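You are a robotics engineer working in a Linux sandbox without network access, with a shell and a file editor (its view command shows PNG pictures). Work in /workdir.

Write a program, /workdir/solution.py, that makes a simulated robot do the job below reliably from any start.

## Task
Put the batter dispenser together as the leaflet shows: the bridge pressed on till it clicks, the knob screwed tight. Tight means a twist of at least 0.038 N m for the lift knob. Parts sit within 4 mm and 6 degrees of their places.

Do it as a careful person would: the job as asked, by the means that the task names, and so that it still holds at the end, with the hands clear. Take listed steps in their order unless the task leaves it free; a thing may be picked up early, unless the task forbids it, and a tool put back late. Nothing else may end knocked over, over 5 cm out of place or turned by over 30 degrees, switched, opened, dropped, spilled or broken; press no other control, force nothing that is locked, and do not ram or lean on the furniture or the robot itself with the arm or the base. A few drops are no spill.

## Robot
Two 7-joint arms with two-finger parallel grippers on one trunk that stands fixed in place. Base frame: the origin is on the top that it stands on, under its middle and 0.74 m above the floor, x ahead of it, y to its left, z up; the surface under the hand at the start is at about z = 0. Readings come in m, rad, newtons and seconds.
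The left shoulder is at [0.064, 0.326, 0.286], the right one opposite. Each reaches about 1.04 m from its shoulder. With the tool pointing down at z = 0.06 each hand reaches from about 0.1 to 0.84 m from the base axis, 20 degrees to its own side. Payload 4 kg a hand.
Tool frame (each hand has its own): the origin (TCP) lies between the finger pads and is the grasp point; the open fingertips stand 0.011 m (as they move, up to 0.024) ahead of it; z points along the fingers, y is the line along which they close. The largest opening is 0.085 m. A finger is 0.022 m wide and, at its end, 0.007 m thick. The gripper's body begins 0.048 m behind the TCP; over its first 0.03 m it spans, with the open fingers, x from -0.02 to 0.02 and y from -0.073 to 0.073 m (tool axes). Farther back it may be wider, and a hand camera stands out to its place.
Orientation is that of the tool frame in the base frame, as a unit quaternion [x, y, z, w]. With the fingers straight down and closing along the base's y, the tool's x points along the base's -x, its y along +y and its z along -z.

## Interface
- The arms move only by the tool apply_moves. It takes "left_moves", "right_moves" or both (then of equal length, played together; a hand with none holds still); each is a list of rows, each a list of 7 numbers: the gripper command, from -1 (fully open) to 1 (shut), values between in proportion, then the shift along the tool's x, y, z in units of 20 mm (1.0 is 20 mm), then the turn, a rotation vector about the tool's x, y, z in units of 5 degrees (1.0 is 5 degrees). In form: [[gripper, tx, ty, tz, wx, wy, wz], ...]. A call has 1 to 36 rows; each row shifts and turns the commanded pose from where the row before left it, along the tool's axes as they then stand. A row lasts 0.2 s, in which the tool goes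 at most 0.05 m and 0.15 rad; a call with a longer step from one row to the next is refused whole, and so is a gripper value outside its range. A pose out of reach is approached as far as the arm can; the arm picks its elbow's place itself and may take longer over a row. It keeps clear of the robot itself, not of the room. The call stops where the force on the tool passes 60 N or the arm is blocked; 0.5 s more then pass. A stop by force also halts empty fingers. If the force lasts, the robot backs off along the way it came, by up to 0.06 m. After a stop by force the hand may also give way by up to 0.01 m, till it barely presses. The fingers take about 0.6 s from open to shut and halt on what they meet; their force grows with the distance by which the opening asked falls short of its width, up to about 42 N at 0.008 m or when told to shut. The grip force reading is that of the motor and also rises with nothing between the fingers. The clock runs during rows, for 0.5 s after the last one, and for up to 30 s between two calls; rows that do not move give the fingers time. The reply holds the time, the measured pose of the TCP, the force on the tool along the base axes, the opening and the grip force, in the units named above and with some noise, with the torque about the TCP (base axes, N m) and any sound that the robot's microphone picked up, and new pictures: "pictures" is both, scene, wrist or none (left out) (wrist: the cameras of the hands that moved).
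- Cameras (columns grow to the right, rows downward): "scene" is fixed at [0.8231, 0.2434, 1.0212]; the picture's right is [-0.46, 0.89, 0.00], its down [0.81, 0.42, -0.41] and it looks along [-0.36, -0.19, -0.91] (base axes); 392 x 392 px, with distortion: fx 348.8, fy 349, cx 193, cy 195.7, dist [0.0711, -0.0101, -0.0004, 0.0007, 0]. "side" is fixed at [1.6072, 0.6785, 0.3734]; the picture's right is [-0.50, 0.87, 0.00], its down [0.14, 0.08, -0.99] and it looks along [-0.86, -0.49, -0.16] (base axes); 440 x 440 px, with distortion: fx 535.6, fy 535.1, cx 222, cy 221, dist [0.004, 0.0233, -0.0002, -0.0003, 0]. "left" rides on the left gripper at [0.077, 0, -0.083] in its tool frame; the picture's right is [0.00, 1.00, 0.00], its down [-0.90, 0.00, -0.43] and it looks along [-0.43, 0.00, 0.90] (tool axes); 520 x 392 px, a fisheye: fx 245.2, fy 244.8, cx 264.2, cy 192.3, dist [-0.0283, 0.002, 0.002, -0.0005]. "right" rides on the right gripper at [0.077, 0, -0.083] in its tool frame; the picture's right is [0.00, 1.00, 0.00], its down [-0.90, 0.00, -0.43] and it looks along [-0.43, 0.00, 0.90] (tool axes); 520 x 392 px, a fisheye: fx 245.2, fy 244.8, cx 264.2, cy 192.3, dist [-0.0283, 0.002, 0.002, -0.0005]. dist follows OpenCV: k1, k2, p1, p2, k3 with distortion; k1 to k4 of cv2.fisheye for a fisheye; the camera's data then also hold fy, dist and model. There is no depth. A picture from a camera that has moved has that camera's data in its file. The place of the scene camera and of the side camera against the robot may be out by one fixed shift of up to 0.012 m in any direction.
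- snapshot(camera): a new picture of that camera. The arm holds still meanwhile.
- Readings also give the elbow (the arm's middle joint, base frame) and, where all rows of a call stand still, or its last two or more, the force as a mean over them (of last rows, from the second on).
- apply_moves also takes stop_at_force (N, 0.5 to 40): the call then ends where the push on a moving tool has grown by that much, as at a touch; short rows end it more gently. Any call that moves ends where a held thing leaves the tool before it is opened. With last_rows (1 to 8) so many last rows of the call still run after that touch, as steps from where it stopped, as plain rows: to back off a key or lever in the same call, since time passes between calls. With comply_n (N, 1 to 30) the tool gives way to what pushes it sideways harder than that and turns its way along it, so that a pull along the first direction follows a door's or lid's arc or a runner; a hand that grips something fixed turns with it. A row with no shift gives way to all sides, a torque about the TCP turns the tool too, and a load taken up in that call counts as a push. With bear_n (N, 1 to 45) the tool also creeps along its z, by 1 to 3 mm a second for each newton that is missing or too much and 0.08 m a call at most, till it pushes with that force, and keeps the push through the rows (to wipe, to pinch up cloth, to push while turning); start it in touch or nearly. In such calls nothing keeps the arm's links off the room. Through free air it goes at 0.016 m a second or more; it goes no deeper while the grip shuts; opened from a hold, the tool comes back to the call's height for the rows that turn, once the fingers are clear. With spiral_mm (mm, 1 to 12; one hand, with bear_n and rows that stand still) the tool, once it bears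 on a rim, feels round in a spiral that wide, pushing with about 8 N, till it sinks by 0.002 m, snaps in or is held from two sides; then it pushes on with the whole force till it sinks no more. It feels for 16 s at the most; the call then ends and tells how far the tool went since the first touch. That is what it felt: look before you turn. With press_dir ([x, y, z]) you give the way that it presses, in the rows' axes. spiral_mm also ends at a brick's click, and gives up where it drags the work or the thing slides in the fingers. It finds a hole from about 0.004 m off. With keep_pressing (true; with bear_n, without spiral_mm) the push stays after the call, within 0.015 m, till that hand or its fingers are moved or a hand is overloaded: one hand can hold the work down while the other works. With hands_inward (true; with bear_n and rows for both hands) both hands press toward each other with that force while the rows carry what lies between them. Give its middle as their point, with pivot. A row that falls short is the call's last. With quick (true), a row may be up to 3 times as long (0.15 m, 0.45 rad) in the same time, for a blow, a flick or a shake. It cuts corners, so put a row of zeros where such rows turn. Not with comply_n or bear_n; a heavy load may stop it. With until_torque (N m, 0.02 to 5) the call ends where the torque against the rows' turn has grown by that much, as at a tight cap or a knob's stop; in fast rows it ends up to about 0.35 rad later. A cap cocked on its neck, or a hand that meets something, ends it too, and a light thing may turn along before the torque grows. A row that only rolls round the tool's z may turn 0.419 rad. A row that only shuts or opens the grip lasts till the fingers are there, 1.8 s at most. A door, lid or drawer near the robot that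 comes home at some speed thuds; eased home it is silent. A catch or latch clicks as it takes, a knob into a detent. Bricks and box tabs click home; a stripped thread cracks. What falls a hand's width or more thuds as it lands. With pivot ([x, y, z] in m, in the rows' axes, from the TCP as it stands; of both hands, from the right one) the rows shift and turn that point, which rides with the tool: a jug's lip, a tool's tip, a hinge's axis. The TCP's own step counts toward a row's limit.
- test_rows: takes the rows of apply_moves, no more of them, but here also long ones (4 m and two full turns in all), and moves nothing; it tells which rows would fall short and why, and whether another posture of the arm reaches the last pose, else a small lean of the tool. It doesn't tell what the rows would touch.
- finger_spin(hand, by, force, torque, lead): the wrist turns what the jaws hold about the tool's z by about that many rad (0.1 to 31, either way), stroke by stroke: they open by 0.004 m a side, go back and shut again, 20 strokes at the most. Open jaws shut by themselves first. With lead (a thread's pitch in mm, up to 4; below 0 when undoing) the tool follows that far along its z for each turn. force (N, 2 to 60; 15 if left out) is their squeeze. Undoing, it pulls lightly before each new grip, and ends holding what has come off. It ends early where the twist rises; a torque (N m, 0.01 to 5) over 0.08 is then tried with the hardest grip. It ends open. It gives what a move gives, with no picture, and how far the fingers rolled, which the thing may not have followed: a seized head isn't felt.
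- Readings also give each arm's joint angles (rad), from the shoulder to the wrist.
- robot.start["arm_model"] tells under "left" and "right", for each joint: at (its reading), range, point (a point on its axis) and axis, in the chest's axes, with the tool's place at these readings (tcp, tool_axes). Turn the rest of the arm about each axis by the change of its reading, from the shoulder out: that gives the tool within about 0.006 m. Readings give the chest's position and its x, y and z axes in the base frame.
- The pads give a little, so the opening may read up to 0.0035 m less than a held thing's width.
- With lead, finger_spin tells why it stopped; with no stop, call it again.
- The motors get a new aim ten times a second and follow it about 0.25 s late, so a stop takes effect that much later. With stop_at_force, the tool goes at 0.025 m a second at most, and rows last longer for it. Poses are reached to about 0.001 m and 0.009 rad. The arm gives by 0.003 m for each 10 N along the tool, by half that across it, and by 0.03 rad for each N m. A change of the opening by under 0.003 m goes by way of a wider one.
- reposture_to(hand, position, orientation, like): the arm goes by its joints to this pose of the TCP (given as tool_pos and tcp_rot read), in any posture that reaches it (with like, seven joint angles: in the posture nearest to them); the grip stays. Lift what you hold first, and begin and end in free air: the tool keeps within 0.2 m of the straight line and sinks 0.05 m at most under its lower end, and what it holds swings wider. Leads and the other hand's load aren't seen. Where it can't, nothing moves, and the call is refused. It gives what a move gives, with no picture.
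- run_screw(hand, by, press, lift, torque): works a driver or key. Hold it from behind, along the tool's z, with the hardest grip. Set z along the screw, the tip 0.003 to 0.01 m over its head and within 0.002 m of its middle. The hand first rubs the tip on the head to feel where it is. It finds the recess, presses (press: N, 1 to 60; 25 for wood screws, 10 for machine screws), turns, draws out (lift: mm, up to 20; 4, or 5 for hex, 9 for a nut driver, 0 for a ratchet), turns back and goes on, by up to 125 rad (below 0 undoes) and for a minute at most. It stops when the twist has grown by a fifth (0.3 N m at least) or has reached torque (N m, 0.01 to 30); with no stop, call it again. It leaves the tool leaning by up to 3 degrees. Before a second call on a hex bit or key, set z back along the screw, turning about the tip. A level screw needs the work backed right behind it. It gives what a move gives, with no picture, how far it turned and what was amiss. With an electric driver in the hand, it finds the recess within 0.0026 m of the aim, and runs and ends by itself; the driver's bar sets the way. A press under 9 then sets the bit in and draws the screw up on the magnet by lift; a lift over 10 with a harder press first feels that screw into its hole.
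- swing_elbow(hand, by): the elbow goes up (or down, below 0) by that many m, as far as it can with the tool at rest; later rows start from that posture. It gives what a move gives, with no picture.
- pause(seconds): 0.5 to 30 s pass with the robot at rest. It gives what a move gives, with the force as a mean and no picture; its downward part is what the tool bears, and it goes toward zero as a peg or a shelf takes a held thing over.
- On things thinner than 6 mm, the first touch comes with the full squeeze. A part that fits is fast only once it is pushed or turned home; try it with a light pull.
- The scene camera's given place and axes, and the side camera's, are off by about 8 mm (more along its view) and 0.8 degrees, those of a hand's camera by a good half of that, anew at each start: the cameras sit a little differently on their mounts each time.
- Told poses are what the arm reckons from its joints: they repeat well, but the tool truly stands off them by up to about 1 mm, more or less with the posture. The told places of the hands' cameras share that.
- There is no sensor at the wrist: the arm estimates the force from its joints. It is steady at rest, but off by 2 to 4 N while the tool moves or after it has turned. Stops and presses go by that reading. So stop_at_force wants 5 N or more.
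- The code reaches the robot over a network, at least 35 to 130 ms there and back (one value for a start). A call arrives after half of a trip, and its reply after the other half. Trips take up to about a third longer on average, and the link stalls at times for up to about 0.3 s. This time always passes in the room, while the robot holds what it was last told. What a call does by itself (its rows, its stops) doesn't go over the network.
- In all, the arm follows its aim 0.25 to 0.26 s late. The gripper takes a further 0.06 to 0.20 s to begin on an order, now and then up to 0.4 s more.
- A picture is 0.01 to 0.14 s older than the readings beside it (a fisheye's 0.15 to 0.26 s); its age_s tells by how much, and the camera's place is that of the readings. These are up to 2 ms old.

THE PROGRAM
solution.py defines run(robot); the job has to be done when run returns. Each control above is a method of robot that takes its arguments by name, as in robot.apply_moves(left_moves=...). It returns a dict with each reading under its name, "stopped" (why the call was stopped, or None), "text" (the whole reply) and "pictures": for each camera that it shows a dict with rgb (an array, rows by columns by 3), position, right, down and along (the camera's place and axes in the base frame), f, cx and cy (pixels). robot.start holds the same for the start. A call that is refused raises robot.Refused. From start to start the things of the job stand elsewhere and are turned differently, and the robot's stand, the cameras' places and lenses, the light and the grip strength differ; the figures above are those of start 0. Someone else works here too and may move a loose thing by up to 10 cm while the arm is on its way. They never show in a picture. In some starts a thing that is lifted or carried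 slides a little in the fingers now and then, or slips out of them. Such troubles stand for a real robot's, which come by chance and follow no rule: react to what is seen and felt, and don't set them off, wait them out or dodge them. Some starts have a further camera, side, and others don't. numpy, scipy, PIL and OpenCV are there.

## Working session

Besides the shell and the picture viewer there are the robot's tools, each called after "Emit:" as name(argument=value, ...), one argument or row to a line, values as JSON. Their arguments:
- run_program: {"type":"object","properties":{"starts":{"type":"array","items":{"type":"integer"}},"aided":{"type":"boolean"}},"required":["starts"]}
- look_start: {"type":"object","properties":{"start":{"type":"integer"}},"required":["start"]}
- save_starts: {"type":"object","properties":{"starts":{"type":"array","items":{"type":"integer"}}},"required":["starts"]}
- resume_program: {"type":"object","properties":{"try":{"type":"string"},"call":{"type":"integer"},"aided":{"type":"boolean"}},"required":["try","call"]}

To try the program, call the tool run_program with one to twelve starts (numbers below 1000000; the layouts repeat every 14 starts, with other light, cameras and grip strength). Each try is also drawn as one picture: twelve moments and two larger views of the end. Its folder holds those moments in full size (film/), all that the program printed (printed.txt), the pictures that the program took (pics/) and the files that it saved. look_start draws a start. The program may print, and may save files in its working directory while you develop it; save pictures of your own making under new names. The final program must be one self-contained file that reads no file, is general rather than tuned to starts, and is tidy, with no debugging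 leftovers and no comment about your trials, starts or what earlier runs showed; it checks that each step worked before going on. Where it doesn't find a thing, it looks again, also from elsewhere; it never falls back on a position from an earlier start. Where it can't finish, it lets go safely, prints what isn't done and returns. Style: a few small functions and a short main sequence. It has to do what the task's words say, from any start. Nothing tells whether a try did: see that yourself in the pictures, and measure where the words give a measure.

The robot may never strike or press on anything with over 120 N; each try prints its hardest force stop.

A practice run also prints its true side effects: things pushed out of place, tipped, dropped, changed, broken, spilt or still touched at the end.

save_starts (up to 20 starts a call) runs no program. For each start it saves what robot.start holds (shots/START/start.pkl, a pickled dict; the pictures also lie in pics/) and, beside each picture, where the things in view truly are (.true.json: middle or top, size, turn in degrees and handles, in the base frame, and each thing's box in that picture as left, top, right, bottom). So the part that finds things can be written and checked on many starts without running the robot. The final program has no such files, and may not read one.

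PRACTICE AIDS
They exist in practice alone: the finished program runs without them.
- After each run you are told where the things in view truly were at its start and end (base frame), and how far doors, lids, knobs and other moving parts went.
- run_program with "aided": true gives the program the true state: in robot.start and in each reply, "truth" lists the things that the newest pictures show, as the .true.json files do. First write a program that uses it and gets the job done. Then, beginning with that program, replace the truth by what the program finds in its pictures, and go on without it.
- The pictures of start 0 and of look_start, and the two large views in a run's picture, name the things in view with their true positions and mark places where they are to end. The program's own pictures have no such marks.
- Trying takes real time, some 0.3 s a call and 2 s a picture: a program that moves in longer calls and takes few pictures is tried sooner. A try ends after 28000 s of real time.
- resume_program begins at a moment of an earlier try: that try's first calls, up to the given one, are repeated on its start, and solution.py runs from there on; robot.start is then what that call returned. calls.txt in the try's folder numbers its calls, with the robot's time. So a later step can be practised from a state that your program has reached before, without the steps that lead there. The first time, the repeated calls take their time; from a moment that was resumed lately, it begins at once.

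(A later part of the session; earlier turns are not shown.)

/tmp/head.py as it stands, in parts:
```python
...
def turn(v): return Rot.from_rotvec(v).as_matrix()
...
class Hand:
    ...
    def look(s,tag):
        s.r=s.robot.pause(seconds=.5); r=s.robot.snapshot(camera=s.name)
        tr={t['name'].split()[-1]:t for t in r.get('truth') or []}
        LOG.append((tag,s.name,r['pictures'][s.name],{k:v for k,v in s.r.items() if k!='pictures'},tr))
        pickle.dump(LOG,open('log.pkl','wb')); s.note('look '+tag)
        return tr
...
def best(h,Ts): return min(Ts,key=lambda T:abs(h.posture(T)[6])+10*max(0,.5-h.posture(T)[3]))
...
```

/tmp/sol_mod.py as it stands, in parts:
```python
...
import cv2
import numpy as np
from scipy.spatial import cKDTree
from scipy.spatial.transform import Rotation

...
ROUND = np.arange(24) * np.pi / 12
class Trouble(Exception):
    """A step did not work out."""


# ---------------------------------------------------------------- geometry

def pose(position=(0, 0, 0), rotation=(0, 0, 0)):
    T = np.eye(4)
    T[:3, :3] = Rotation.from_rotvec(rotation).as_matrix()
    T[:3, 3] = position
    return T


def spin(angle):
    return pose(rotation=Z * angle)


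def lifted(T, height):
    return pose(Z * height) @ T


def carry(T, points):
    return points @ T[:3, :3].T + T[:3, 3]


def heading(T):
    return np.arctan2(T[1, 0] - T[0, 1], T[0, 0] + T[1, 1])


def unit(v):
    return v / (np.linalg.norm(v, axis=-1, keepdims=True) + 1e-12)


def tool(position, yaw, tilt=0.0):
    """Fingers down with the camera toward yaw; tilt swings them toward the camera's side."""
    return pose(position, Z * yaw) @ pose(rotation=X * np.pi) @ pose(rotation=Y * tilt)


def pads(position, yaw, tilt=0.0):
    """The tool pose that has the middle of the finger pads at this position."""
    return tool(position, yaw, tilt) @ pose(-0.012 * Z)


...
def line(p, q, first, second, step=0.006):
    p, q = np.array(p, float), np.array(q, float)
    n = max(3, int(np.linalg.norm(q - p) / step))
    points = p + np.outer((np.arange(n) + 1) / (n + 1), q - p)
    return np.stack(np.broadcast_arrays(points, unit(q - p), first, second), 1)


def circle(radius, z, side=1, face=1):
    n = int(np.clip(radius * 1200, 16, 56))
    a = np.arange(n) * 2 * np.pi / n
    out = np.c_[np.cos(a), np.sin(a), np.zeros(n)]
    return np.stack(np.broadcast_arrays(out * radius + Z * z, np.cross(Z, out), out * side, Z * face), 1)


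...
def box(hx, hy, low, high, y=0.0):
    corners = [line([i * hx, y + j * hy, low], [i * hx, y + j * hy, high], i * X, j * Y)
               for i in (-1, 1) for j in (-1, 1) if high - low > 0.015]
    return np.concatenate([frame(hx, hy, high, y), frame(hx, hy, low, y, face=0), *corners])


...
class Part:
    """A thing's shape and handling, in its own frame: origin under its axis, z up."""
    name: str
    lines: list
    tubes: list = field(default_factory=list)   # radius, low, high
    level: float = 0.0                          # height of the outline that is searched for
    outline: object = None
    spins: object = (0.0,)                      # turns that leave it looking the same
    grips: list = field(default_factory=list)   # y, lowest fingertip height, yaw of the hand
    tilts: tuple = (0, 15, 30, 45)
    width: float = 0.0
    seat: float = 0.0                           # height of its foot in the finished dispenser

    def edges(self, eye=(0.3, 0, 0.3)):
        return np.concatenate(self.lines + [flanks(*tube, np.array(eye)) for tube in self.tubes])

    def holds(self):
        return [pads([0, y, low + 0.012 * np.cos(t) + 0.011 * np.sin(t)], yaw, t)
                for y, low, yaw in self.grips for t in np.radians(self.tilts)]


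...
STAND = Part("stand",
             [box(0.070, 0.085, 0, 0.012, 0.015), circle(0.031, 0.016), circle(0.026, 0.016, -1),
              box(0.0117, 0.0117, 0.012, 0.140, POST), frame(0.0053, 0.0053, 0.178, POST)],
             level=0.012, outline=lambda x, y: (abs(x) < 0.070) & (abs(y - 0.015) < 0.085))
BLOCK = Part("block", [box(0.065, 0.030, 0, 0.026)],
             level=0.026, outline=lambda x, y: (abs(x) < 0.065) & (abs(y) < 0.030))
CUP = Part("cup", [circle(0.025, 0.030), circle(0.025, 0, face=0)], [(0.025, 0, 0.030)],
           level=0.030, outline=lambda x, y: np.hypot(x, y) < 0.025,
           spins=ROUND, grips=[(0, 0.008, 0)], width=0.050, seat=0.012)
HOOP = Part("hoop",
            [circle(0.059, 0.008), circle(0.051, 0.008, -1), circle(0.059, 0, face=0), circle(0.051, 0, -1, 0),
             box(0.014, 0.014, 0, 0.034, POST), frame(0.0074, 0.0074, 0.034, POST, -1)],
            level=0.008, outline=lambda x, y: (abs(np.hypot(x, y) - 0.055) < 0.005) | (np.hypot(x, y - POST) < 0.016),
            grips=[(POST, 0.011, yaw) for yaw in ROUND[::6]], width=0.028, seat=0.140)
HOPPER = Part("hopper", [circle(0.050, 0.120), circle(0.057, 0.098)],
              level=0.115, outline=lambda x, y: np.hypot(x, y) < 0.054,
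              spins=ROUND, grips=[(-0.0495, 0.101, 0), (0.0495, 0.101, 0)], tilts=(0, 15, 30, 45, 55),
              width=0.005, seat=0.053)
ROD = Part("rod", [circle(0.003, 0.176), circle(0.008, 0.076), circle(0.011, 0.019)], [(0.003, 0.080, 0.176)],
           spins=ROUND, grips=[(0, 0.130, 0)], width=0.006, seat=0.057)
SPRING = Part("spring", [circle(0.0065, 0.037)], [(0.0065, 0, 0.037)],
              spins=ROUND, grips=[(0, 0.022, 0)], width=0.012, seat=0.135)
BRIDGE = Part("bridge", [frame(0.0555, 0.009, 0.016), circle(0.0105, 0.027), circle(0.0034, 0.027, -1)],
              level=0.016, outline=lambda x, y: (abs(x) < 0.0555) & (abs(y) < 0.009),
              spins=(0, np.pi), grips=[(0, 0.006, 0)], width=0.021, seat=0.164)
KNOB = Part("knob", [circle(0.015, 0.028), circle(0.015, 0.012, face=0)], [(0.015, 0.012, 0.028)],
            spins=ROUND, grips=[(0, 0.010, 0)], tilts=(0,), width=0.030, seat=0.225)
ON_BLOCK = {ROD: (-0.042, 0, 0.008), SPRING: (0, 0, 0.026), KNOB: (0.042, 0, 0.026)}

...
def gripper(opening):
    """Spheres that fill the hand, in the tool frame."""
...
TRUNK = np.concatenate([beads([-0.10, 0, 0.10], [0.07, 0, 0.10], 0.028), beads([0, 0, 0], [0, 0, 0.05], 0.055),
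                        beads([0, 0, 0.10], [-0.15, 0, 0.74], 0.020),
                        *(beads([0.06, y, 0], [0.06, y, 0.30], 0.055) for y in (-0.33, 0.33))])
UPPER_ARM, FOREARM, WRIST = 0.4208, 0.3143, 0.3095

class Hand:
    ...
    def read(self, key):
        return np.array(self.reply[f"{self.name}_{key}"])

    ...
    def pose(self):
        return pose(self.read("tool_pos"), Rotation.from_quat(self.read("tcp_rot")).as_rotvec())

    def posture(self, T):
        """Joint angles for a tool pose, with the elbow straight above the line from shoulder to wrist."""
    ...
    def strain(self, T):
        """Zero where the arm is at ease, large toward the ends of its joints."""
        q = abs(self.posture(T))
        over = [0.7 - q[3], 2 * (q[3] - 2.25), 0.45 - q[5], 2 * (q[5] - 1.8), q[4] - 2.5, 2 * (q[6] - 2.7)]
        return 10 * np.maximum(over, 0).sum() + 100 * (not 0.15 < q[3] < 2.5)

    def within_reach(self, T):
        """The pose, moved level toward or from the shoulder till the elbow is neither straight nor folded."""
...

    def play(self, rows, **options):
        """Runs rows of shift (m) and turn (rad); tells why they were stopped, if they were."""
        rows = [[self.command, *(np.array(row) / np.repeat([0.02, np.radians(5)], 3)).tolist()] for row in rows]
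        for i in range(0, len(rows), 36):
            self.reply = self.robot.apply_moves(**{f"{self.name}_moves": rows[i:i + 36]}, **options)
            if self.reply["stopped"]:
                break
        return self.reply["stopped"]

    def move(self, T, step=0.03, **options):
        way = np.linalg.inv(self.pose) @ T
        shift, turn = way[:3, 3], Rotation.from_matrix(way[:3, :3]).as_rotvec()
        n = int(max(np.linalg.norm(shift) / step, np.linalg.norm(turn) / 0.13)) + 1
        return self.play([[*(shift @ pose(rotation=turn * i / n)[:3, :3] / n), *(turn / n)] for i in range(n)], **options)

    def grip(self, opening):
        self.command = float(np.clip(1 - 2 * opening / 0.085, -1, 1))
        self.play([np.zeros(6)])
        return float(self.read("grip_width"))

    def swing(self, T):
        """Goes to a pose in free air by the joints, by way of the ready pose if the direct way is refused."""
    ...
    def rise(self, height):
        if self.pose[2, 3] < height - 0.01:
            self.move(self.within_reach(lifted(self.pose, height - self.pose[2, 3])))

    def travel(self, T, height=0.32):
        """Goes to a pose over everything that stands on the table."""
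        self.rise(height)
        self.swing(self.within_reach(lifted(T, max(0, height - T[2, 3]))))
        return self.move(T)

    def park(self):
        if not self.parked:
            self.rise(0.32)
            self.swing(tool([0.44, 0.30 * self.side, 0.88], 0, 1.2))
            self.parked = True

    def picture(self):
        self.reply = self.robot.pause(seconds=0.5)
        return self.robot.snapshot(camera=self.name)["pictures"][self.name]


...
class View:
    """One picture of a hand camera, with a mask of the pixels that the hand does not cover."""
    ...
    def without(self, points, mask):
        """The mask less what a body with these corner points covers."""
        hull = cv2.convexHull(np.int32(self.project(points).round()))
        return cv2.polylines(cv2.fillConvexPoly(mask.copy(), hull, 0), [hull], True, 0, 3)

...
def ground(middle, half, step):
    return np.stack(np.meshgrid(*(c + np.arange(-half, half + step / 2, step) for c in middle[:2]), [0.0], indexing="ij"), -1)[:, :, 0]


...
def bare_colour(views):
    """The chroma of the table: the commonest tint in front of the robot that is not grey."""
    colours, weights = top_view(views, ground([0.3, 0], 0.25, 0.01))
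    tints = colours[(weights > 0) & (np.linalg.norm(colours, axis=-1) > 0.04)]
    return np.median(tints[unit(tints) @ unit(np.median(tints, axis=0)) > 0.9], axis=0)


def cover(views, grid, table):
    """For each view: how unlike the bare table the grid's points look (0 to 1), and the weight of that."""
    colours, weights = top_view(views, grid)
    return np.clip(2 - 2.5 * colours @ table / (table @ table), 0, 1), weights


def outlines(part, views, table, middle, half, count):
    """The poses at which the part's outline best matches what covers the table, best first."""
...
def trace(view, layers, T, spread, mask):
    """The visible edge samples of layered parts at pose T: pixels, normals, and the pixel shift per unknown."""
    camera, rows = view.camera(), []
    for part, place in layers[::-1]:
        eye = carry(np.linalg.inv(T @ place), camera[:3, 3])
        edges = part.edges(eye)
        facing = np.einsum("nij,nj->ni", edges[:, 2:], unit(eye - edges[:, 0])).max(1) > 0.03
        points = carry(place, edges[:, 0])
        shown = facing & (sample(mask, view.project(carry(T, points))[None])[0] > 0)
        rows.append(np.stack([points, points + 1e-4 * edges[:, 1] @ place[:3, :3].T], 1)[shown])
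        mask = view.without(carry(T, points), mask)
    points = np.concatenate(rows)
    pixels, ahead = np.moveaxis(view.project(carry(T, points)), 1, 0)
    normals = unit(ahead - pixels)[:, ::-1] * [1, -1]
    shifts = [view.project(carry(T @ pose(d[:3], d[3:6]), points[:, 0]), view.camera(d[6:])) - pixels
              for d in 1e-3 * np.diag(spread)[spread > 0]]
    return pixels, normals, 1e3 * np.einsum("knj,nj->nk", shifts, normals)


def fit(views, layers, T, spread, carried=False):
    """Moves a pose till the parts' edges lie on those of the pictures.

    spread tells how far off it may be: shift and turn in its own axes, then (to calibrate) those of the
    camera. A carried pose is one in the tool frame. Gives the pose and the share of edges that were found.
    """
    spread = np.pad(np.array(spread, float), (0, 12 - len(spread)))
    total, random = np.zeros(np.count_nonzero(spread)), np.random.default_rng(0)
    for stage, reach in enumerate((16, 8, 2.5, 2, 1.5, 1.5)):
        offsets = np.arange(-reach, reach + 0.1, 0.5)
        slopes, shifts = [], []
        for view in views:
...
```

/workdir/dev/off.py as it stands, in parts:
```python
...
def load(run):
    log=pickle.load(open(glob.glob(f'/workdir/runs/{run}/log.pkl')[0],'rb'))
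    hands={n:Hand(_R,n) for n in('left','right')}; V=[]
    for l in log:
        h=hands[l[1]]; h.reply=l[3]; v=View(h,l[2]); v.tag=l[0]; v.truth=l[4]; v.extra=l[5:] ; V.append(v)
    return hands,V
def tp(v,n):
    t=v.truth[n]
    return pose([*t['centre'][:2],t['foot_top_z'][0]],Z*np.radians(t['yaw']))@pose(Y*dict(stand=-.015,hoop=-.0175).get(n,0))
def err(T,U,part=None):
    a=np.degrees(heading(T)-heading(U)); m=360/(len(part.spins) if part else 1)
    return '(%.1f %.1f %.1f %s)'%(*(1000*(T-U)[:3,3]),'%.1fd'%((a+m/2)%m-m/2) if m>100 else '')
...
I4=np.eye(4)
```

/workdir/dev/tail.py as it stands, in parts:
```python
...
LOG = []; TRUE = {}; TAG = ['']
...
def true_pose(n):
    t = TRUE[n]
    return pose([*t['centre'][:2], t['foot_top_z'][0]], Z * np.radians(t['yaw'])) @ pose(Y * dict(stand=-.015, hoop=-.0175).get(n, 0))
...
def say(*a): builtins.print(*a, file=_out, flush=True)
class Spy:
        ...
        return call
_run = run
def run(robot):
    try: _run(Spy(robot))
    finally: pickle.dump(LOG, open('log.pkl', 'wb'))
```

View /tmp/m1.png

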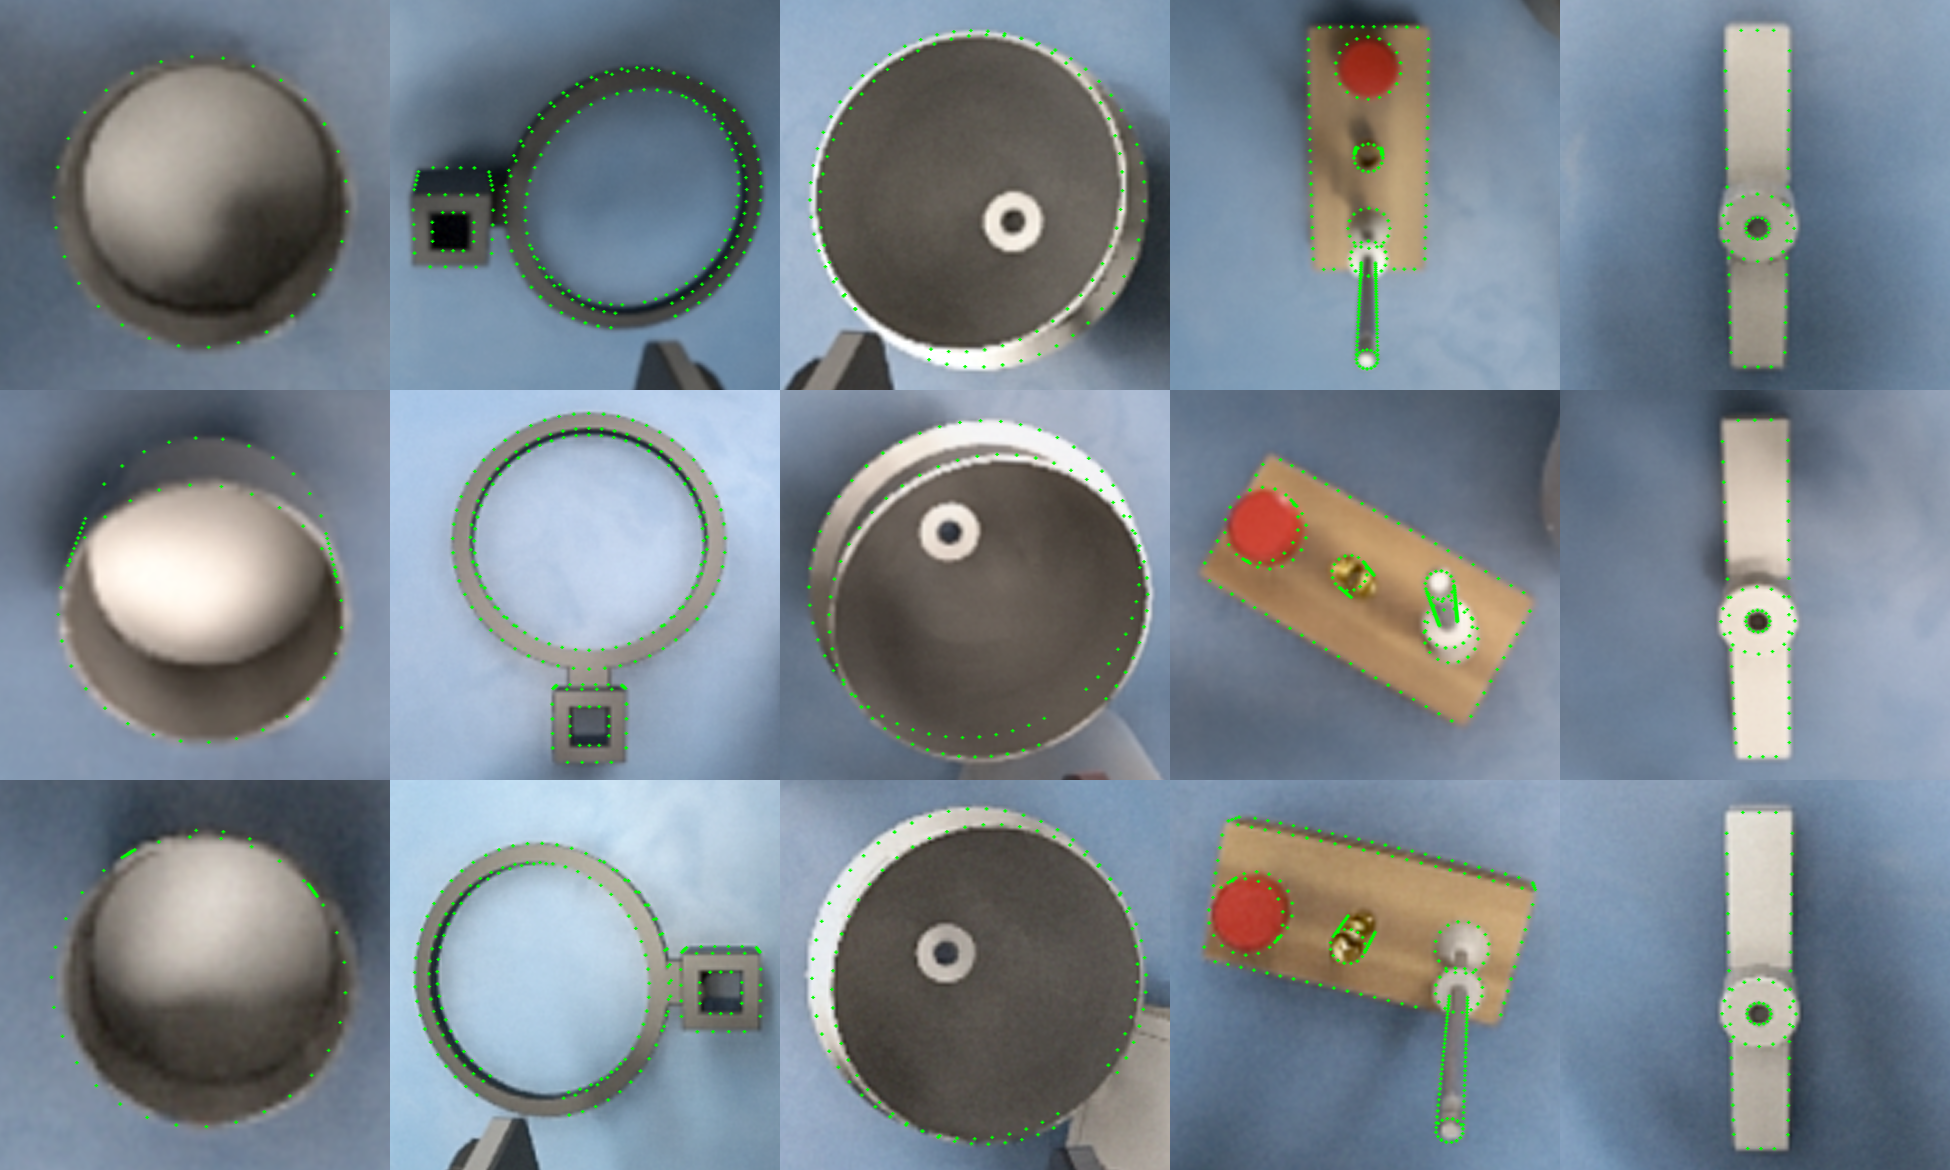

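```bash
cd /workdir/dev && python - <<'EOF'
s=open('p1.py').read()
# part: mouth rule
s=s.replace('''    level: float = 0.0 ''','''    mouth: tuple = (0.0, -1.0)                  # radius and height of the opening of a vessel
    level: float = 0.0 ''')
s=s.replace('''    def holds(self):''','''    def shows(self, edges, eye):
        """Which of the edge samples can be seen from eye."""
        points, sight = edges[:, 0], unit(eye - edges[:, 0])
        radius, top = self.mouth
        crossing = points + sight * ((top - points[:, 2]) / np.maximum(sight[:, 2], 1e-3))[:, None]
        walled = (np.hypot(*points.T[:2]) < radius) != (np.hypot(*crossing.T[:2]) < radius)
        return (np.einsum("nij,nj->ni", edges[:, 2:], sight).max(1) > 0.03) & ~(walled & (points[:, 2] < top))

    def holds(self):''')
s=s.replace('''CUP = Part("cup", [circle(0.025, 0.030), circle(0.025, 0, face=0)], [(0.025, 0, 0.030)],
''','''CUP = Part("cup", [circle(0.025, 0.030), circle(0.025, 0, face=0), circle(0.0235, 0.002, -1)], [(0.025, 0, 0.030)],
           mouth=(0.0245, 0.030),
''')
s=s.replace('''HOPPER = Part("hopper", [circle(0.050, 0.120), circle(0.057, 0.098)],
''','''HOPPER = Part("hopper", [circle(0.050, 0.120), circle(0.048, 0.120, -1), circle(0.057, 0.098), circle(0.013, 0.020)],
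              mouth=(0.050, 0.120),
''')
s=s.replace('''ON_BLOCK =''','''TIP = Part("rod's tip", [circle(0.003, 0.176)], [(0.003, 0.138, 0.176)])
ON_BLOCK =''').replace("ON_BLOCK = {ROD: (-0.042, 0, 0.008), SPRING: (0, 0, 0.026), KNOB: (0.042, 0, 0.026)}","ON_BLOCK = {KNOB: (0.042, 0, 0.026), SPRING: (0, 0, 0.026), ROD: (-0.042, 0, 0.008)}")
a=s.index('TRUNK = '); b=s.index('UPPER_ARM, FOREARM')
s=s[:a]+'''TRUNK = np.concatenate([box(0.105, 0.026, 0.090, 0.120)[:, 0] - 0.015 * X, line([0.02, 0, 0.12], [-0.13, 0, 0.74], X, X)[:, 0],
                        *(circle(0.055, z)[::2, 0] + [x, y, 0] for x, y, top in ((0, 0, 0.07), (0.06, 0.33, 0.3), (0.06, -0.33, 0.3))
                          for z in np.arange(0, top, 0.03))])
'''+s[b:]
a=s.index('    def play(self'); b=s.index('    def grip(self')
s=s[:a]+'''    def play(self, steps, **options):
        """Runs steps, each a pose relative to the last; tells why they were stopped, if they were."""
        rows = [[self.command, *(T[:3, 3] / 0.02).tolist(), *(np.degrees(turn(T)) / 5).tolist()] for T in steps]
        for i in range(0, len(rows), 36):
            self.reply = self.robot.apply_moves(**{f"{self.name}_moves": rows[i:i + 36]}, **options)
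            if self.reply["stopped"]:
                break
        return self.reply["stopped"]

    def move(self, T, step=0.03, **options):
        """Goes straight to a pose, in steps of at most this length."""
        way = inv(self.pose) @ T
        n = int(max(np.linalg.norm(way[:3, 3]) / step, np.linalg.norm(turn(way)) / 0.13)) + 1
        path = [pose(way[:3, 3] * i / n, turn(way) * i / n) for i in range(n + 1)]
        return self.play([inv(a) @ b for a, b in zip(path, path[1:])], **options)

'''+s[b:]
s=s.replace("self.play([np.zeros(6)])","self.play([pose()])")
s=s.replace('''def spin(angle):''','''def turn(T):
    return Rotation.from_matrix(T[:3, :3]).as_rotvec()


def spin(angle):''')
s=s.replace("import numpy as np\n","import numpy as np\nfrom numpy.linalg import inv, norm\n")
s=s.replace('''    def picture(self):
        self.reply = self.robot.pause(seconds=0.5)
        return self.robot.snapshot(camera=self.name)["pictures"][self.name]
''','''    def look(self):
        self.reply = self.robot.pause(seconds=0.5)
        return View(self, self.robot.snapshot(camera=self.name)["pictures"][self.name])
''')
s=s.replace("np.linalg.norm(","norm(")
open('p1.py','w').write(s)
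s=open('p2.py').read()
s=s.replace('''        facing = np.einsum("nij,nj->ni", edges[:, 2:], unit(eye - edges[:, 0])).max(1) > 0.03
''','').replace("shown = facing & (","shown = part.shows(edges, eye) & (").replace("np.linalg.norm(","norm(").replace("np.linalg.inv(","inv(")
open('p2.py','w').write(s)
EOF
cat > p3.py <<'EOF'


# ------------------------------------------------------------------- bench

class Bench:
    """The two hands, and what is known about the things on the table."""

    def __init__(self, robot):
        self.robot = robot
        self.hands = [Hand(robot, "left"), Hand(robot, "right")]
        self.at = {}
        self.riders = {STAND: {}, BLOCK: {part: pose(place) for part, place in ON_BLOCK.items()}}
        self.table = self.clutter = None

    def other(self, hand):
        return self.hands[hand is self.hands[0]]

    def carrier(self, part):
        return next((base for base, riders in self.riders.items() if part in riders), part)

    def where(self, part):
        base = self.carrier(part)
        return self.at[base] @ self.riders.get(base, {}).get(part, pose())

    def layers(self, thing):
        return [(thing, pose()), *self.riders.get(thing, {}).items()]

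    def points(self):
        """Points on the trunk and on all the things that have been found."""
        return np.concatenate([TRUNK, *(carry(T @ place, part.edges()[:, 0])
                                        for thing, T in self.at.items() for part, place in self.layers(thing))])

    def search(self, thing, views, middle=(0.45, 0, 0), half=0.6):
        """The best match of a thing within a square of the table, and the share of its edges that were found."""
        starts = outlines(thing, views, self.table, middle, half, 4)
        if thing in self.riders:
            starts += [(score, T @ pose(Y * 0.03 * (thing is STAND), Z * np.pi)) for score, T in starts]
        fits = [(score, *fit(views, self.layers(thing), T, leeway(thing, 0.008))) for score, T in starts]
        return max(fits, key=lambda f: 0.5 * f[0] + f[2])[1:]

    def locate(self, thing, views):
        """Updates a thing's pose from close views, also if it has been moved; gives how far it went."""
        before = self.at[thing]
        T, share = fit(views, self.layers(thing), before, leeway(thing, 0.003))
        if share < 0.7:
            T, share = max((T, share), self.search(thing, views, before[:3, 3], 0.14), key=lambda f: f[1])
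        note("locate", thing, T, share)
        if share < 0.55:
            raise Lost(f"the {thing.name} is not where it was")
        self.at[thing] = T
        return norm((T - before)[:3, 3])

    def survey(self):
        """Pictures of the whole table, with both arms parked afterwards."""
        views = []
        for hand in self.hands:
            hand.grip(0.085)
            hand.rise(0.32)
            for yaw, tilt in ((2.1, 0), (0, 0), (0, 0.7), (-1.6, 0.3)):
                hand.swing(tool([0.38 + 0.1 * tilt, 0.22 * hand.side, 0.5], yaw * hand.side, tilt))
                views.append(hand.look())
            hand.park()
        self.table = bare_colour(views)
        return views

    def calibrate(self, hand):
        """Finds how the hand's camera truly sits, from views of the stand with the wrist turned four ways."""
        for _ in range(3):
            middle = carry(self.at[STAND], np.array([0, 0.015, 0.30]))
            azimuth, views = np.arctan2(*(middle - hand.shoulder)[1::-1]), []
            for angle in (-2.4, -0.8, 0.8, 2.4):
                hand.swing(hand.within_reach(tool(middle, azimuth + angle * hand.side)))
                views.append(hand.look())
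            hand.mount[:] = 0
            T, share = fit(views, self.layers(STAND), self.at[STAND], leeway(STAND, 0.004) + [0.004, 0.004] + [0.008] * 4)
            note("calibrate", STAND, T, share)
            if share > 0.83:
                self.at[STAND] = T
                hand.park()
                return views
            hand.mount[:] = 0
            self.at[STAND] = self.search(STAND, views[-2:])[0]
        raise Trouble("the stand was not seen well enough")

    def take_stock(self, views, things):
        """Finds the things in the views, and notes as clutter whatever else hides the table."""
        for thing in things:
            self.at[thing], share = self.search(thing, views)
            note("stock", thing, self.at[thing], share)
        grid = ground([0.45, 0], 0.8, 0.01)
        covered, weights = cover(views, grid, self.table)
        cells = grid[((covered < 0.5) & (weights > 0)).sum(0) == 0]
        cells = cells[cKDTree(self.points()[:, :2]).query(cells[:, :2])[0] > 0.035]
        self.clutter = cKDTree(np.concatenate([cells + Z * z for z in np.arange(0.02, 0.27, 0.04)]))

    def effort(self, hand, poses, opening, rise):
        """For each tool pose, how bad it is for the arm and how close the hand comes to things, there and above."""
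        body, known, costs = gripper(opening), cKDTree(self.points()), []
        margin = np.minimum(1.2 * body[:, 3], 0.03)
        for T in poses:
            cost = hand.strain(T) + hand.strain(lifted(T, rise)) + 20 * (1 + T[2, 2])
            for U in (T, lifted(T, 0.04), lifted(T, 0.08)) if cost < 100 else ():
                for tree, weight in ((known, 3), (self.clutter, 0.5)):
                    gaps = tree.query(carry(U, body[:, :3]), distance_upper_bound=0.1)[0] - body[:, 3]
                    cost += weight * (np.clip(1 - gaps / margin, 0, 2) ** 3).sum()
            costs.append(cost)
        return np.array(costs)

    def easiest(self, hand, part, T, hold, rise):
        """The cost and the pose of the part, among those that look alike, that suit the hand best."""
        alike = [T @ spin(angle) for angle in part.spins]
        costs = self.effort(hand, [U @ hold for U in alike], part.width + 0.02, rise)
        return costs.min(), alike[costs.argmin()]

    def seat(self, hand, part, hold):
        return self.easiest(hand, part, lifted(self.at[STAND], part.seat), hold, max(0.06, 0.2 - part.seat))

    def rod_hold(self, hand):
        """The cost and the pose of the best level grip on the rod, between bridge and knob."""
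        poses = [pads([*self.where(ROD)[:2, 3], 0.207], yaw, np.pi / 2) for yaw in ROUND]
        costs = sum(self.effort(hand, [T @ pose(-back * Z) for T in poses], 0.03, 0.05) for back in (0, 0.08))
        return costs.min(), poses[costs.argmin()]

    def plan(self, part):
        """The hand, its hold in the part's frame, and the part's pose, that serve best to take and mount it."""
        choices = []
        for hand in self.hands:
            helping = self.rod_hold(self.other(hand))[0] if part is KNOB else 0
            for hold in part.holds():
                cost, T = self.easiest(hand, part, self.where(part), hold, 0.11)
                choices.append((cost + self.seat(hand, part, hold)[0] + helping + hand.parked, hand, hold, T))
        note("plan", part, choices)
        return min(choices, key=lambda choice: choice[0])[1:]


def leeway(thing, shift):
    """How far off the pose of a thing that stands on the table may be."""
    return [shift, shift, 0.004 * (thing is HOPPER), 0, 0, 8 * shift * (len(thing.spins) < 3)]


# ------------------------------------------------------------------- steps

def approach(bench, part):
    """Brings an open hand to the part, looking at it on the way; gives the hand and its hold."""
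    thing = bench.carrier(part)
    for _ in range(4):
        hand, hold, T = bench.plan(part)
        bench.other(hand).park()
        hand.grip(0.085)
        hand.travel(T @ hold @ pose(-0.10 * Z))
        for back in (0.10, 0.05):
            hand.move(T @ hold @ pose(-back * Z), stop_at_force=10)
            moved = bench.locate(thing, [hand.look()])
            T = min((bench.where(part) @ spin(angle) for angle in part.spins), key=lambda U: norm(turn(inv(T) @ U)))
            if moved > 0.025:
                break
        else:
            hand.grip(part.width + 0.025)
            if not hand.move(T @ hold, 0.005, stop_at_force=7):
                return hand, hold
        hand.move(hand.pose @ pose(-0.05 * Z))
    raise Trouble(f"the hand did not get to the {part.name}")


def holding(hand, part):
    return abs(hand.read("grip_width") - part.width) < 0.0035


def fetch(bench, part):
    """Picks the part up and lifts it clear."""
    hand, hold = approach(bench, part)
    hand.grip(0)
    note("gripped", part, hand)
    if not holding(hand, part):
        raise Trouble(f"the fingers missed the {part.name}")
    hand.move(lifted(hand.pose, 0.11), 0.01)
    return hand, hold


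def in_hand(views, part, hold):
    """The hold as the views show it; the part is then masked out of them."""
    middle = pose(0.012 * Z)
    layers = [(part, inv(hold @ middle))]
    T, share = fit(views, layers, middle, [0.001, 0.0003, 0.001, 0.005, 0.015, 0.005], carried=True)
    hold = inv(T @ layers[0][1])
    note("in hand", part, views[-1].tool @ inv(hold), share, T)
    for view in views:
        view.free = view.without(carry(view.tool @ inv(hold), part.edges()[:, 0]), view.clear)
    return hold


def flanking_views(hand, T):
    """Two pictures from either side of a tool pose."""
    ahead, views = unit(T[:3, 0] * [1, 1, 0]), []
    for side in (-1, 1):
        hand.move(hand.within_reach(pose(0.06 * side * np.cross(Z, ahead) - 0.03 * ahead + 0.01 * Z) @ T))
        views.append(hand.look())
    return views


def refine(bench, views, part, spread, shape=None):
    """Refits a part that is on the stand; gives the share of its edges that were found."""
    T, share = fit(views, [(shape or part, pose())], bench.where(part), spread)
    note("refine", part, T, share)
    if share > 0.5:
        bench.riders[STAND][part] = inv(bench.at[STAND]) @ T
    return share


def aim(bench, hand, part, hold):
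    """Carries the part to above its place; gives its true hold and its pose when mounted."""
    clear = 0.255 if ROD in bench.riders[STAND] else 0.2
    for _ in range(3):
        goal = bench.seat(hand, part, hold)[1]
        if part is KNOB:
            goal = goal @ spin(hand.side * hand.posture(goal @ hold)[6] + 2.5)
        hover = lifted(goal, clear - part.seat) @ hold
        hand.travel(hand.within_reach(hover), 0.31 + hold[2, 3])
        views = flanking_views(hand, hover)
        if not holding(hand, part):
            raise Lost(f"the {part.name} slipped out")
        hold, before = in_hand(views, part, hold), bench.at[STAND]
        if bench.locate(STAND, views) < 0.02:
            return hold, bench.at[STAND] @ inv(before) @ goal, views
    raise Trouble("the stand does not stay in place")


def centred(goal, T, height=0.0):
    """The goal, moved level onto the point at this height on the axis of T."""
    return pose((carry(T, Z * height) - goal[:3, 3]) * [1, 1, 0]) @ goal


def lower(hand, target, force=6):
    """Goes down to the target till it touches; gives the height that is left."""
    if hand.pose[2, 3] > target[2, 3] + 0.045:
        hand.move(lifted(target, 0.04), 0.005, stop_at_force=force)
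    hand.move(target, 0.0015, stop_at_force=force)
    return hand.pose[2, 3] - target[2, 3]


def feel(hand, width, force=12):
    """Presses down and feels round in a spiral for the way in."""
    hand.play([pose()] * 8, bear_n=force, spiral_mm=width, press_dir=(-hand.pose[2, :3]).tolist())


def set_down(hand, part, target):
    """Lowers the held part to the target, feeling for the way in wherever it is stopped."""
    for width in (2, 3, 5):
        target = centred(target, hand.pose) if width > 2 else target
        if lower(hand, lifted(target, -0.002)) < 0.0045:
            return
        feel(hand, width)
        note("felt", part, hand)
    raise Trouble(f"the {part.name} does not go in")


def thread(bench, hand, part, hold, goal, views, depth):
    """Slides the held part this far over the rod's tip."""
    if refine(bench, views, ROD, [0.0003, 0.0003, 0.0005, 0.012, 0.012], TIP) < 0.5:
        raise Trouble("the rod's tip was not seen")
    start = lifted(centred(goal, bench.where(ROD), 0.176), 0.233 - part.seat) @ hold
    hand.move(lifted(start, 0.012))
    left = lower(hand, lifted(start, -depth))
    note("threaded", part, hand)
    return left


def let_go(hand, part):
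    hand.grip(part.width + 0.02)
    hand.move(lifted(hand.pose, 0.06), 0.01)


def check(bench, hand, part, goal, hold):
    """Looks at the part from above, and takes it as mounted if it sits right."""
    hand.rise(0.27)
    hand.grip(0.085)
    views = flanking_views(hand, lifted(goal @ hold, max(0.10, 0.27 - (goal @ hold)[2, 3])))
    if part in bench.riders[BLOCK]:
        del bench.riders[BLOCK][part]
    bench.at.pop(part, None)
    bench.riders[STAND][part] = inv(bench.at[STAND]) @ goal
    refine(bench, views, part, [0.001, 0.001, 0.002, 0.012, 0.012, 0.02 * (len(part.spins) < 3)])


def screw(bench, hand):
    """Screws the knob, which rests on the rod's tip, tight while the other hand holds the rod."""
    helper = bench.other(hand)
    T = bench.rod_hold(helper)[1]
    helper.grip(0.05)
    helper.swing(lifted(T @ pose(-0.09 * Z), 0.10))
    helper.move(T @ pose(-0.08 * Z))
    rod, share = fit([helper.look()], [(TIP, pose())], bench.where(ROD), [0.0015, 0.0015])
    note("helper", ROD, rod, share)
    T = pose((carry(rod, 0.15 * Z) - carry(T, 0.012 * Z)) * [1, 1, 0]) @ T
    helper.grip(0.03)
    helper.move(T, 0.005, stop_at_force=8)
    helper.grip(0)
    note("gripped", ROD, helper)
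    hand.play([spin(0.25)] * 20, bear_n=6)
    note("rolled", KNOB, hand)
    down = hand.pose
    hand.move(lifted(down, 0.005), 0.0007, stop_at_force=6)
    note("pulled", KNOB, hand)
    hand.move(down)
    for _ in range(5):
        hand.reply = bench.robot.finger_spin(hand=hand.name, by=20, force=15, torque=0.055, lead=1.0)
        note("spun", KNOB, hand)
        if "twist" in hand.reply["text"]:
            break
    hand.reply = bench.robot.finger_spin(hand=hand.name, by=1, force=15, torque=0.055, lead=1.0)
    note("spun", KNOB, hand)
    helper.grip(0.03)
    helper.move(helper.pose @ pose(-0.09 * Z), 0.01)
    helper.park()


def mount(bench, part):
    hand, hold = fetch(bench, part)
    hold, goal, views = aim(bench, hand, part, hold)
    if part in (HOPPER, ROD, BRIDGE):
        base = HOOP if part is HOPPER else HOPPER
        refine(bench, views, base, [0.001, 0.001, 0.001, 0.005, 0.005, 0.01 * (base is HOOP)])
        goal = centred(goal, bench.where(base), 0.02 if part is ROD else 0.12 * (part is BRIDGE))
    if part is SPRING:
        thread(bench, hand, part, hold, goal, views, 0.03)
        lower(hand, lifted(goal, 0.010) @ hold)
    elif part is KNOB:
        thread(bench, hand, part, hold, goal, views, 0.006)
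        screw(bench, hand)
    else:
        if part is BRIDGE:
            thread(bench, hand, part, hold, goal, views, 0.03)
        else:
            hand.move(centred(hand.pose, goal @ hold))
        set_down(hand, part, goal @ hold)
    note("placed", part, hand)
    let_go(hand, part)
    check(bench, hand, part, goal, hold)


def run(robot):
    bench = Bench(robot)
    views = bench.survey()
    bench.at[STAND] = bench.search(STAND, views)[0]
    for hand in bench.hands:
        views += bench.calibrate(hand)
    bench.take_stock(views, (BLOCK, CUP, HOOP, HOPPER, BRIDGE))
    for part in (CUP, HOOP, HOPPER, ROD, SPRING, BRIDGE, KNOB):
        mount(bench, part)
    for hand in bench.hands:
        hand.park()
EOF
python - <<'EOF'
s=open('/workdir/dev/p1.py').read()
s=s.replace('''    """A step did not work out."""
''','''    """A step did not work out."""


class Lost(Trouble):
    """A thing is not where it was taken to be."""
''')
open('/workdir/dev/p1.py','w').write(s)
s=open('/workdir/dev/tail.py').read()
s=s.replace("_run = run\n",'''def _err(T, part):
    n = part.name
    if n not in TRUE: return '?'
    U = true_pose(n); a = np.degrees(heading(T) - heading(U)); m = 360 / len(part.spins)
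    h = (TRUE[n]['foot_top_z'][1] - TRUE[n]['foot_top_z'][0]) / 2 * (part not in (STAND, HOOP, BLOCK))
    d = 1000 * (carry(T, Z * h) - carry(U, Z * h))
    return 'err(%.1f %.1f %.1f%s) tilt %.1f/%s' % (*d, ' %.1fd' % ((a + m / 2) % m - m / 2) if m > 100 else '', np.degrees(np.arccos(min(1, T[2, 2]))), TRUE[n].get('tilt'))
def note(tag, part, *a):
    TAG[0] = tag + ' ' + part.name
    if tag == 'plan':
        c = min(a[0], key=lambda c: c[0]); say('\\nplan', part.name, c[1].name, 'cost %.1f tilt %.0f' % (c[0], np.degrees(np.arccos(-.99999 * c[2][2, 2]))))
    elif isinstance(a[0], Hand):
        h = a[0]; t = TRUE.get(part.name, {})
        say('%s %s #%d %.0fs' % (tag, part.name, SPY[0].n, h.reply['t']), h.name[0], h.read('tool_pos'), 'F', h.read('force'), 'w', h.read('grip_width'), h.read('grasp_force'), 'true', t.get('centre'), t.get('foot_top_z'), t.get('yaw'), t.get('tilt'))
    else:
        say('%s %s #%d v%d' % (tag, part.name, SPY[0].n, len(LOG) - 1), '%.2f' % a[1], _err(a[0], part), *(('d', (1000 * (a[2][:3, 3] - Z * .012)).round(1), np.degrees(turn(a[2])).round(1)) if len(a) > 2 else ()))
        NOTES.append((tag, part.name, len(LOG) - 1, a))
NOTES = []; SPY = []
_run = run
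''')
s=s.replace("    try: _run(Spy(robot))\n    finally: pickle.dump(LOG, open('log.pkl', 'wb'))","    SPY.append(Spy(robot))\n    try: _run(SPY[0])\n    finally: pickle.dump(LOG, open('log.pkl', 'wb')); pickle.dump(NOTES, open('notes.pkl', 'wb'))")
open('/workdir/dev/tail.py','w').write(s)
EOF
cat > build.sh <<'EOF'
cd /workdir/dev && cat p1.py p2.py p3.py $1 tail.py > ../solution.py && python -B -c "import ast;ast.parse(open('../solution.py').read())"
EOF
cat >> off.py <<'EOF'
import sol_mod
sol_mod.note=lambda *a:None
EOF
cat > t4.py <<'EOF'
from off import *
mounts=pickle.load(open('/tmp/mounts.pkl','rb')); ims=[]
for s in (1,9,10):
    t0=time.time(); hands,V=load(f'014_start{s}'); sv=V[:14]
    for h in hands.values(): h.mount=mounts[s,h.name]
    b=Bench(sol_mod.Hand.__init__.__globals__['np'] and type('R',(),dict(start={}))); b.table=bare_colour(sv[:6])
    b.at[STAND]=b.search(STAND,sv)[0]; b.take_stock(sv,(BLOCK,CUP,HOOP,HOPPER,BRIDGE)); print(s,'%.1fs'%(time.time()-t0),*(p.name+err(T,tp(sv[-1],p.name),p) for p,T in b.at.items()))
    for p in (CUP,HOOP,HOPPER,ROD,SPRING,BRIDGE,KNOB):
        t0=time.time(); h,H,T=b.plan(p); G=b.seat(h,p,H)
        print('  ',p.name,h.name,'tilt %.0f'%np.degrees(np.arccos(-.99999*H[2,2])),'yaw %.0f'%np.degrees(np.arctan2(*(T@H)[1::-1,0])),'cost %.1f %.1f'%(b.easiest(h,p,b.where(p),H,.11)[0],G[0]),'%.1fs'%(time.time()-t0))
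        b.riders[BLOCK].pop(p,None); b.at.pop(p,None); b.riders[STAND][p]=lifted(I4,p.seat)
    c,T=b.rod_hold(b.other(h)); print('   helper',c,np.degrees(np.arctan2(*T[1::-1,2])),b.other(h).posture(T))
EOF
python t4.py
```

```text
1 14.1s stand(-2.0 0.3 0.0 0.4d) block(-2.3 -0.6 0.0 -0.2d) cup(-2.6 0.2 0.0 ) hoop(-1.7 0.6 0.0 0.2d) hopper(-0.8 0.4 2.4 ) bridge(-2.5 0.3 0.0 -0.3d)
   cup right tilt 0 yaw -60 cost 4.2 1.5 0.3s
   hoop right tilt 0 yaw -162 cost 3.5 0.0 0.1s
   hopper left tilt 0 yaw -75 cost 3.6 0.3 0.5s
   rod left tilt 15 yaw -24 cost 6.8 0.7 0.4s
   spring left tilt 30 yaw -174 cost 8.3 5.7 0.3s
   bridge left tilt 45 yaw 119 cost 66.6 14.0 0.1s
   knob left tilt 0 yaw -54 cost 4.4 0.0 0.1s
   helper 78.07753004578102 119.99999999999999 [ 0.3517  0.9784  0.      2.0984  1.7423 -1.5819 -0.0638]
9 13.0s stand(0.8 -0.6 0.0 0.5d) block(1.1 -2.4 0.0 0.7d) cup(1.0 -0.8 0.0 ) hoop(-0.7 -1.2 0.0 0.2d) hopper(-0.7 -0.5 1.6 ) bridge(1.1 -1.3 0.0 0.7d)
   cup left tilt 0 yaw 60 cost 3.6 2.6 0.4s
   hoop right tilt 0 yaw -1 cost 4.8 0.0 0.1s
   hopper right tilt 0 yaw 120 cost 3.0 0.3 0.8s
   rod left tilt 30 yaw -145 cost 7.4 2.7 0.2s
   spring left tilt 30 yaw -145 cost 8.3 5.7 0.3s
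   bridge right tilt 15 yaw -78 cost 5.8 12.1 0.1s
   knob right tilt 0 yaw -70 cost 118.3 0.0 0.1s
   helper 73.7594567303818 -135.00000000000006 [ 0.3378  0.9766  0.      2.1779  2.0183 -1.5652  0.0116]
10 13.2s stand(0.2 -0.2 0.0 -0.5d) block(0.1 0.8 0.0 -0.7d) cup(0.6 0.7 0.0 ) hoop(1.4 -1.1 0.0 -0.6d) hopper(1.6 -2.4 3.2 ) bridge(1.0 0.7 0.0 -0.6d)
   cup right tilt 0 yaw 60 cost 4.8 1.5 0.4s
   hoop left tilt 0 yaw -42 cost 3.5 0.0 0.1s
   hopper left tilt 45 yaw -30 cost 11.4 5.9 0.5s
   rod left tilt 15 yaw -81 cost 6.8 0.7 0.3s
   spring left tilt 30 yaw -21 cost 8.3 5.7 0.4s
   bridge right tilt 30 yaw 14 cost 7.7 4.9 0.1s
   knob left tilt 0 yaw -51 cost 4.4 0.0 0.2s
   helper 73.85099077804288 -15.000000000000046 [ 1.3289  0.9766  0.      2.1599 -1.5907 -1.5709  0.0051]
```

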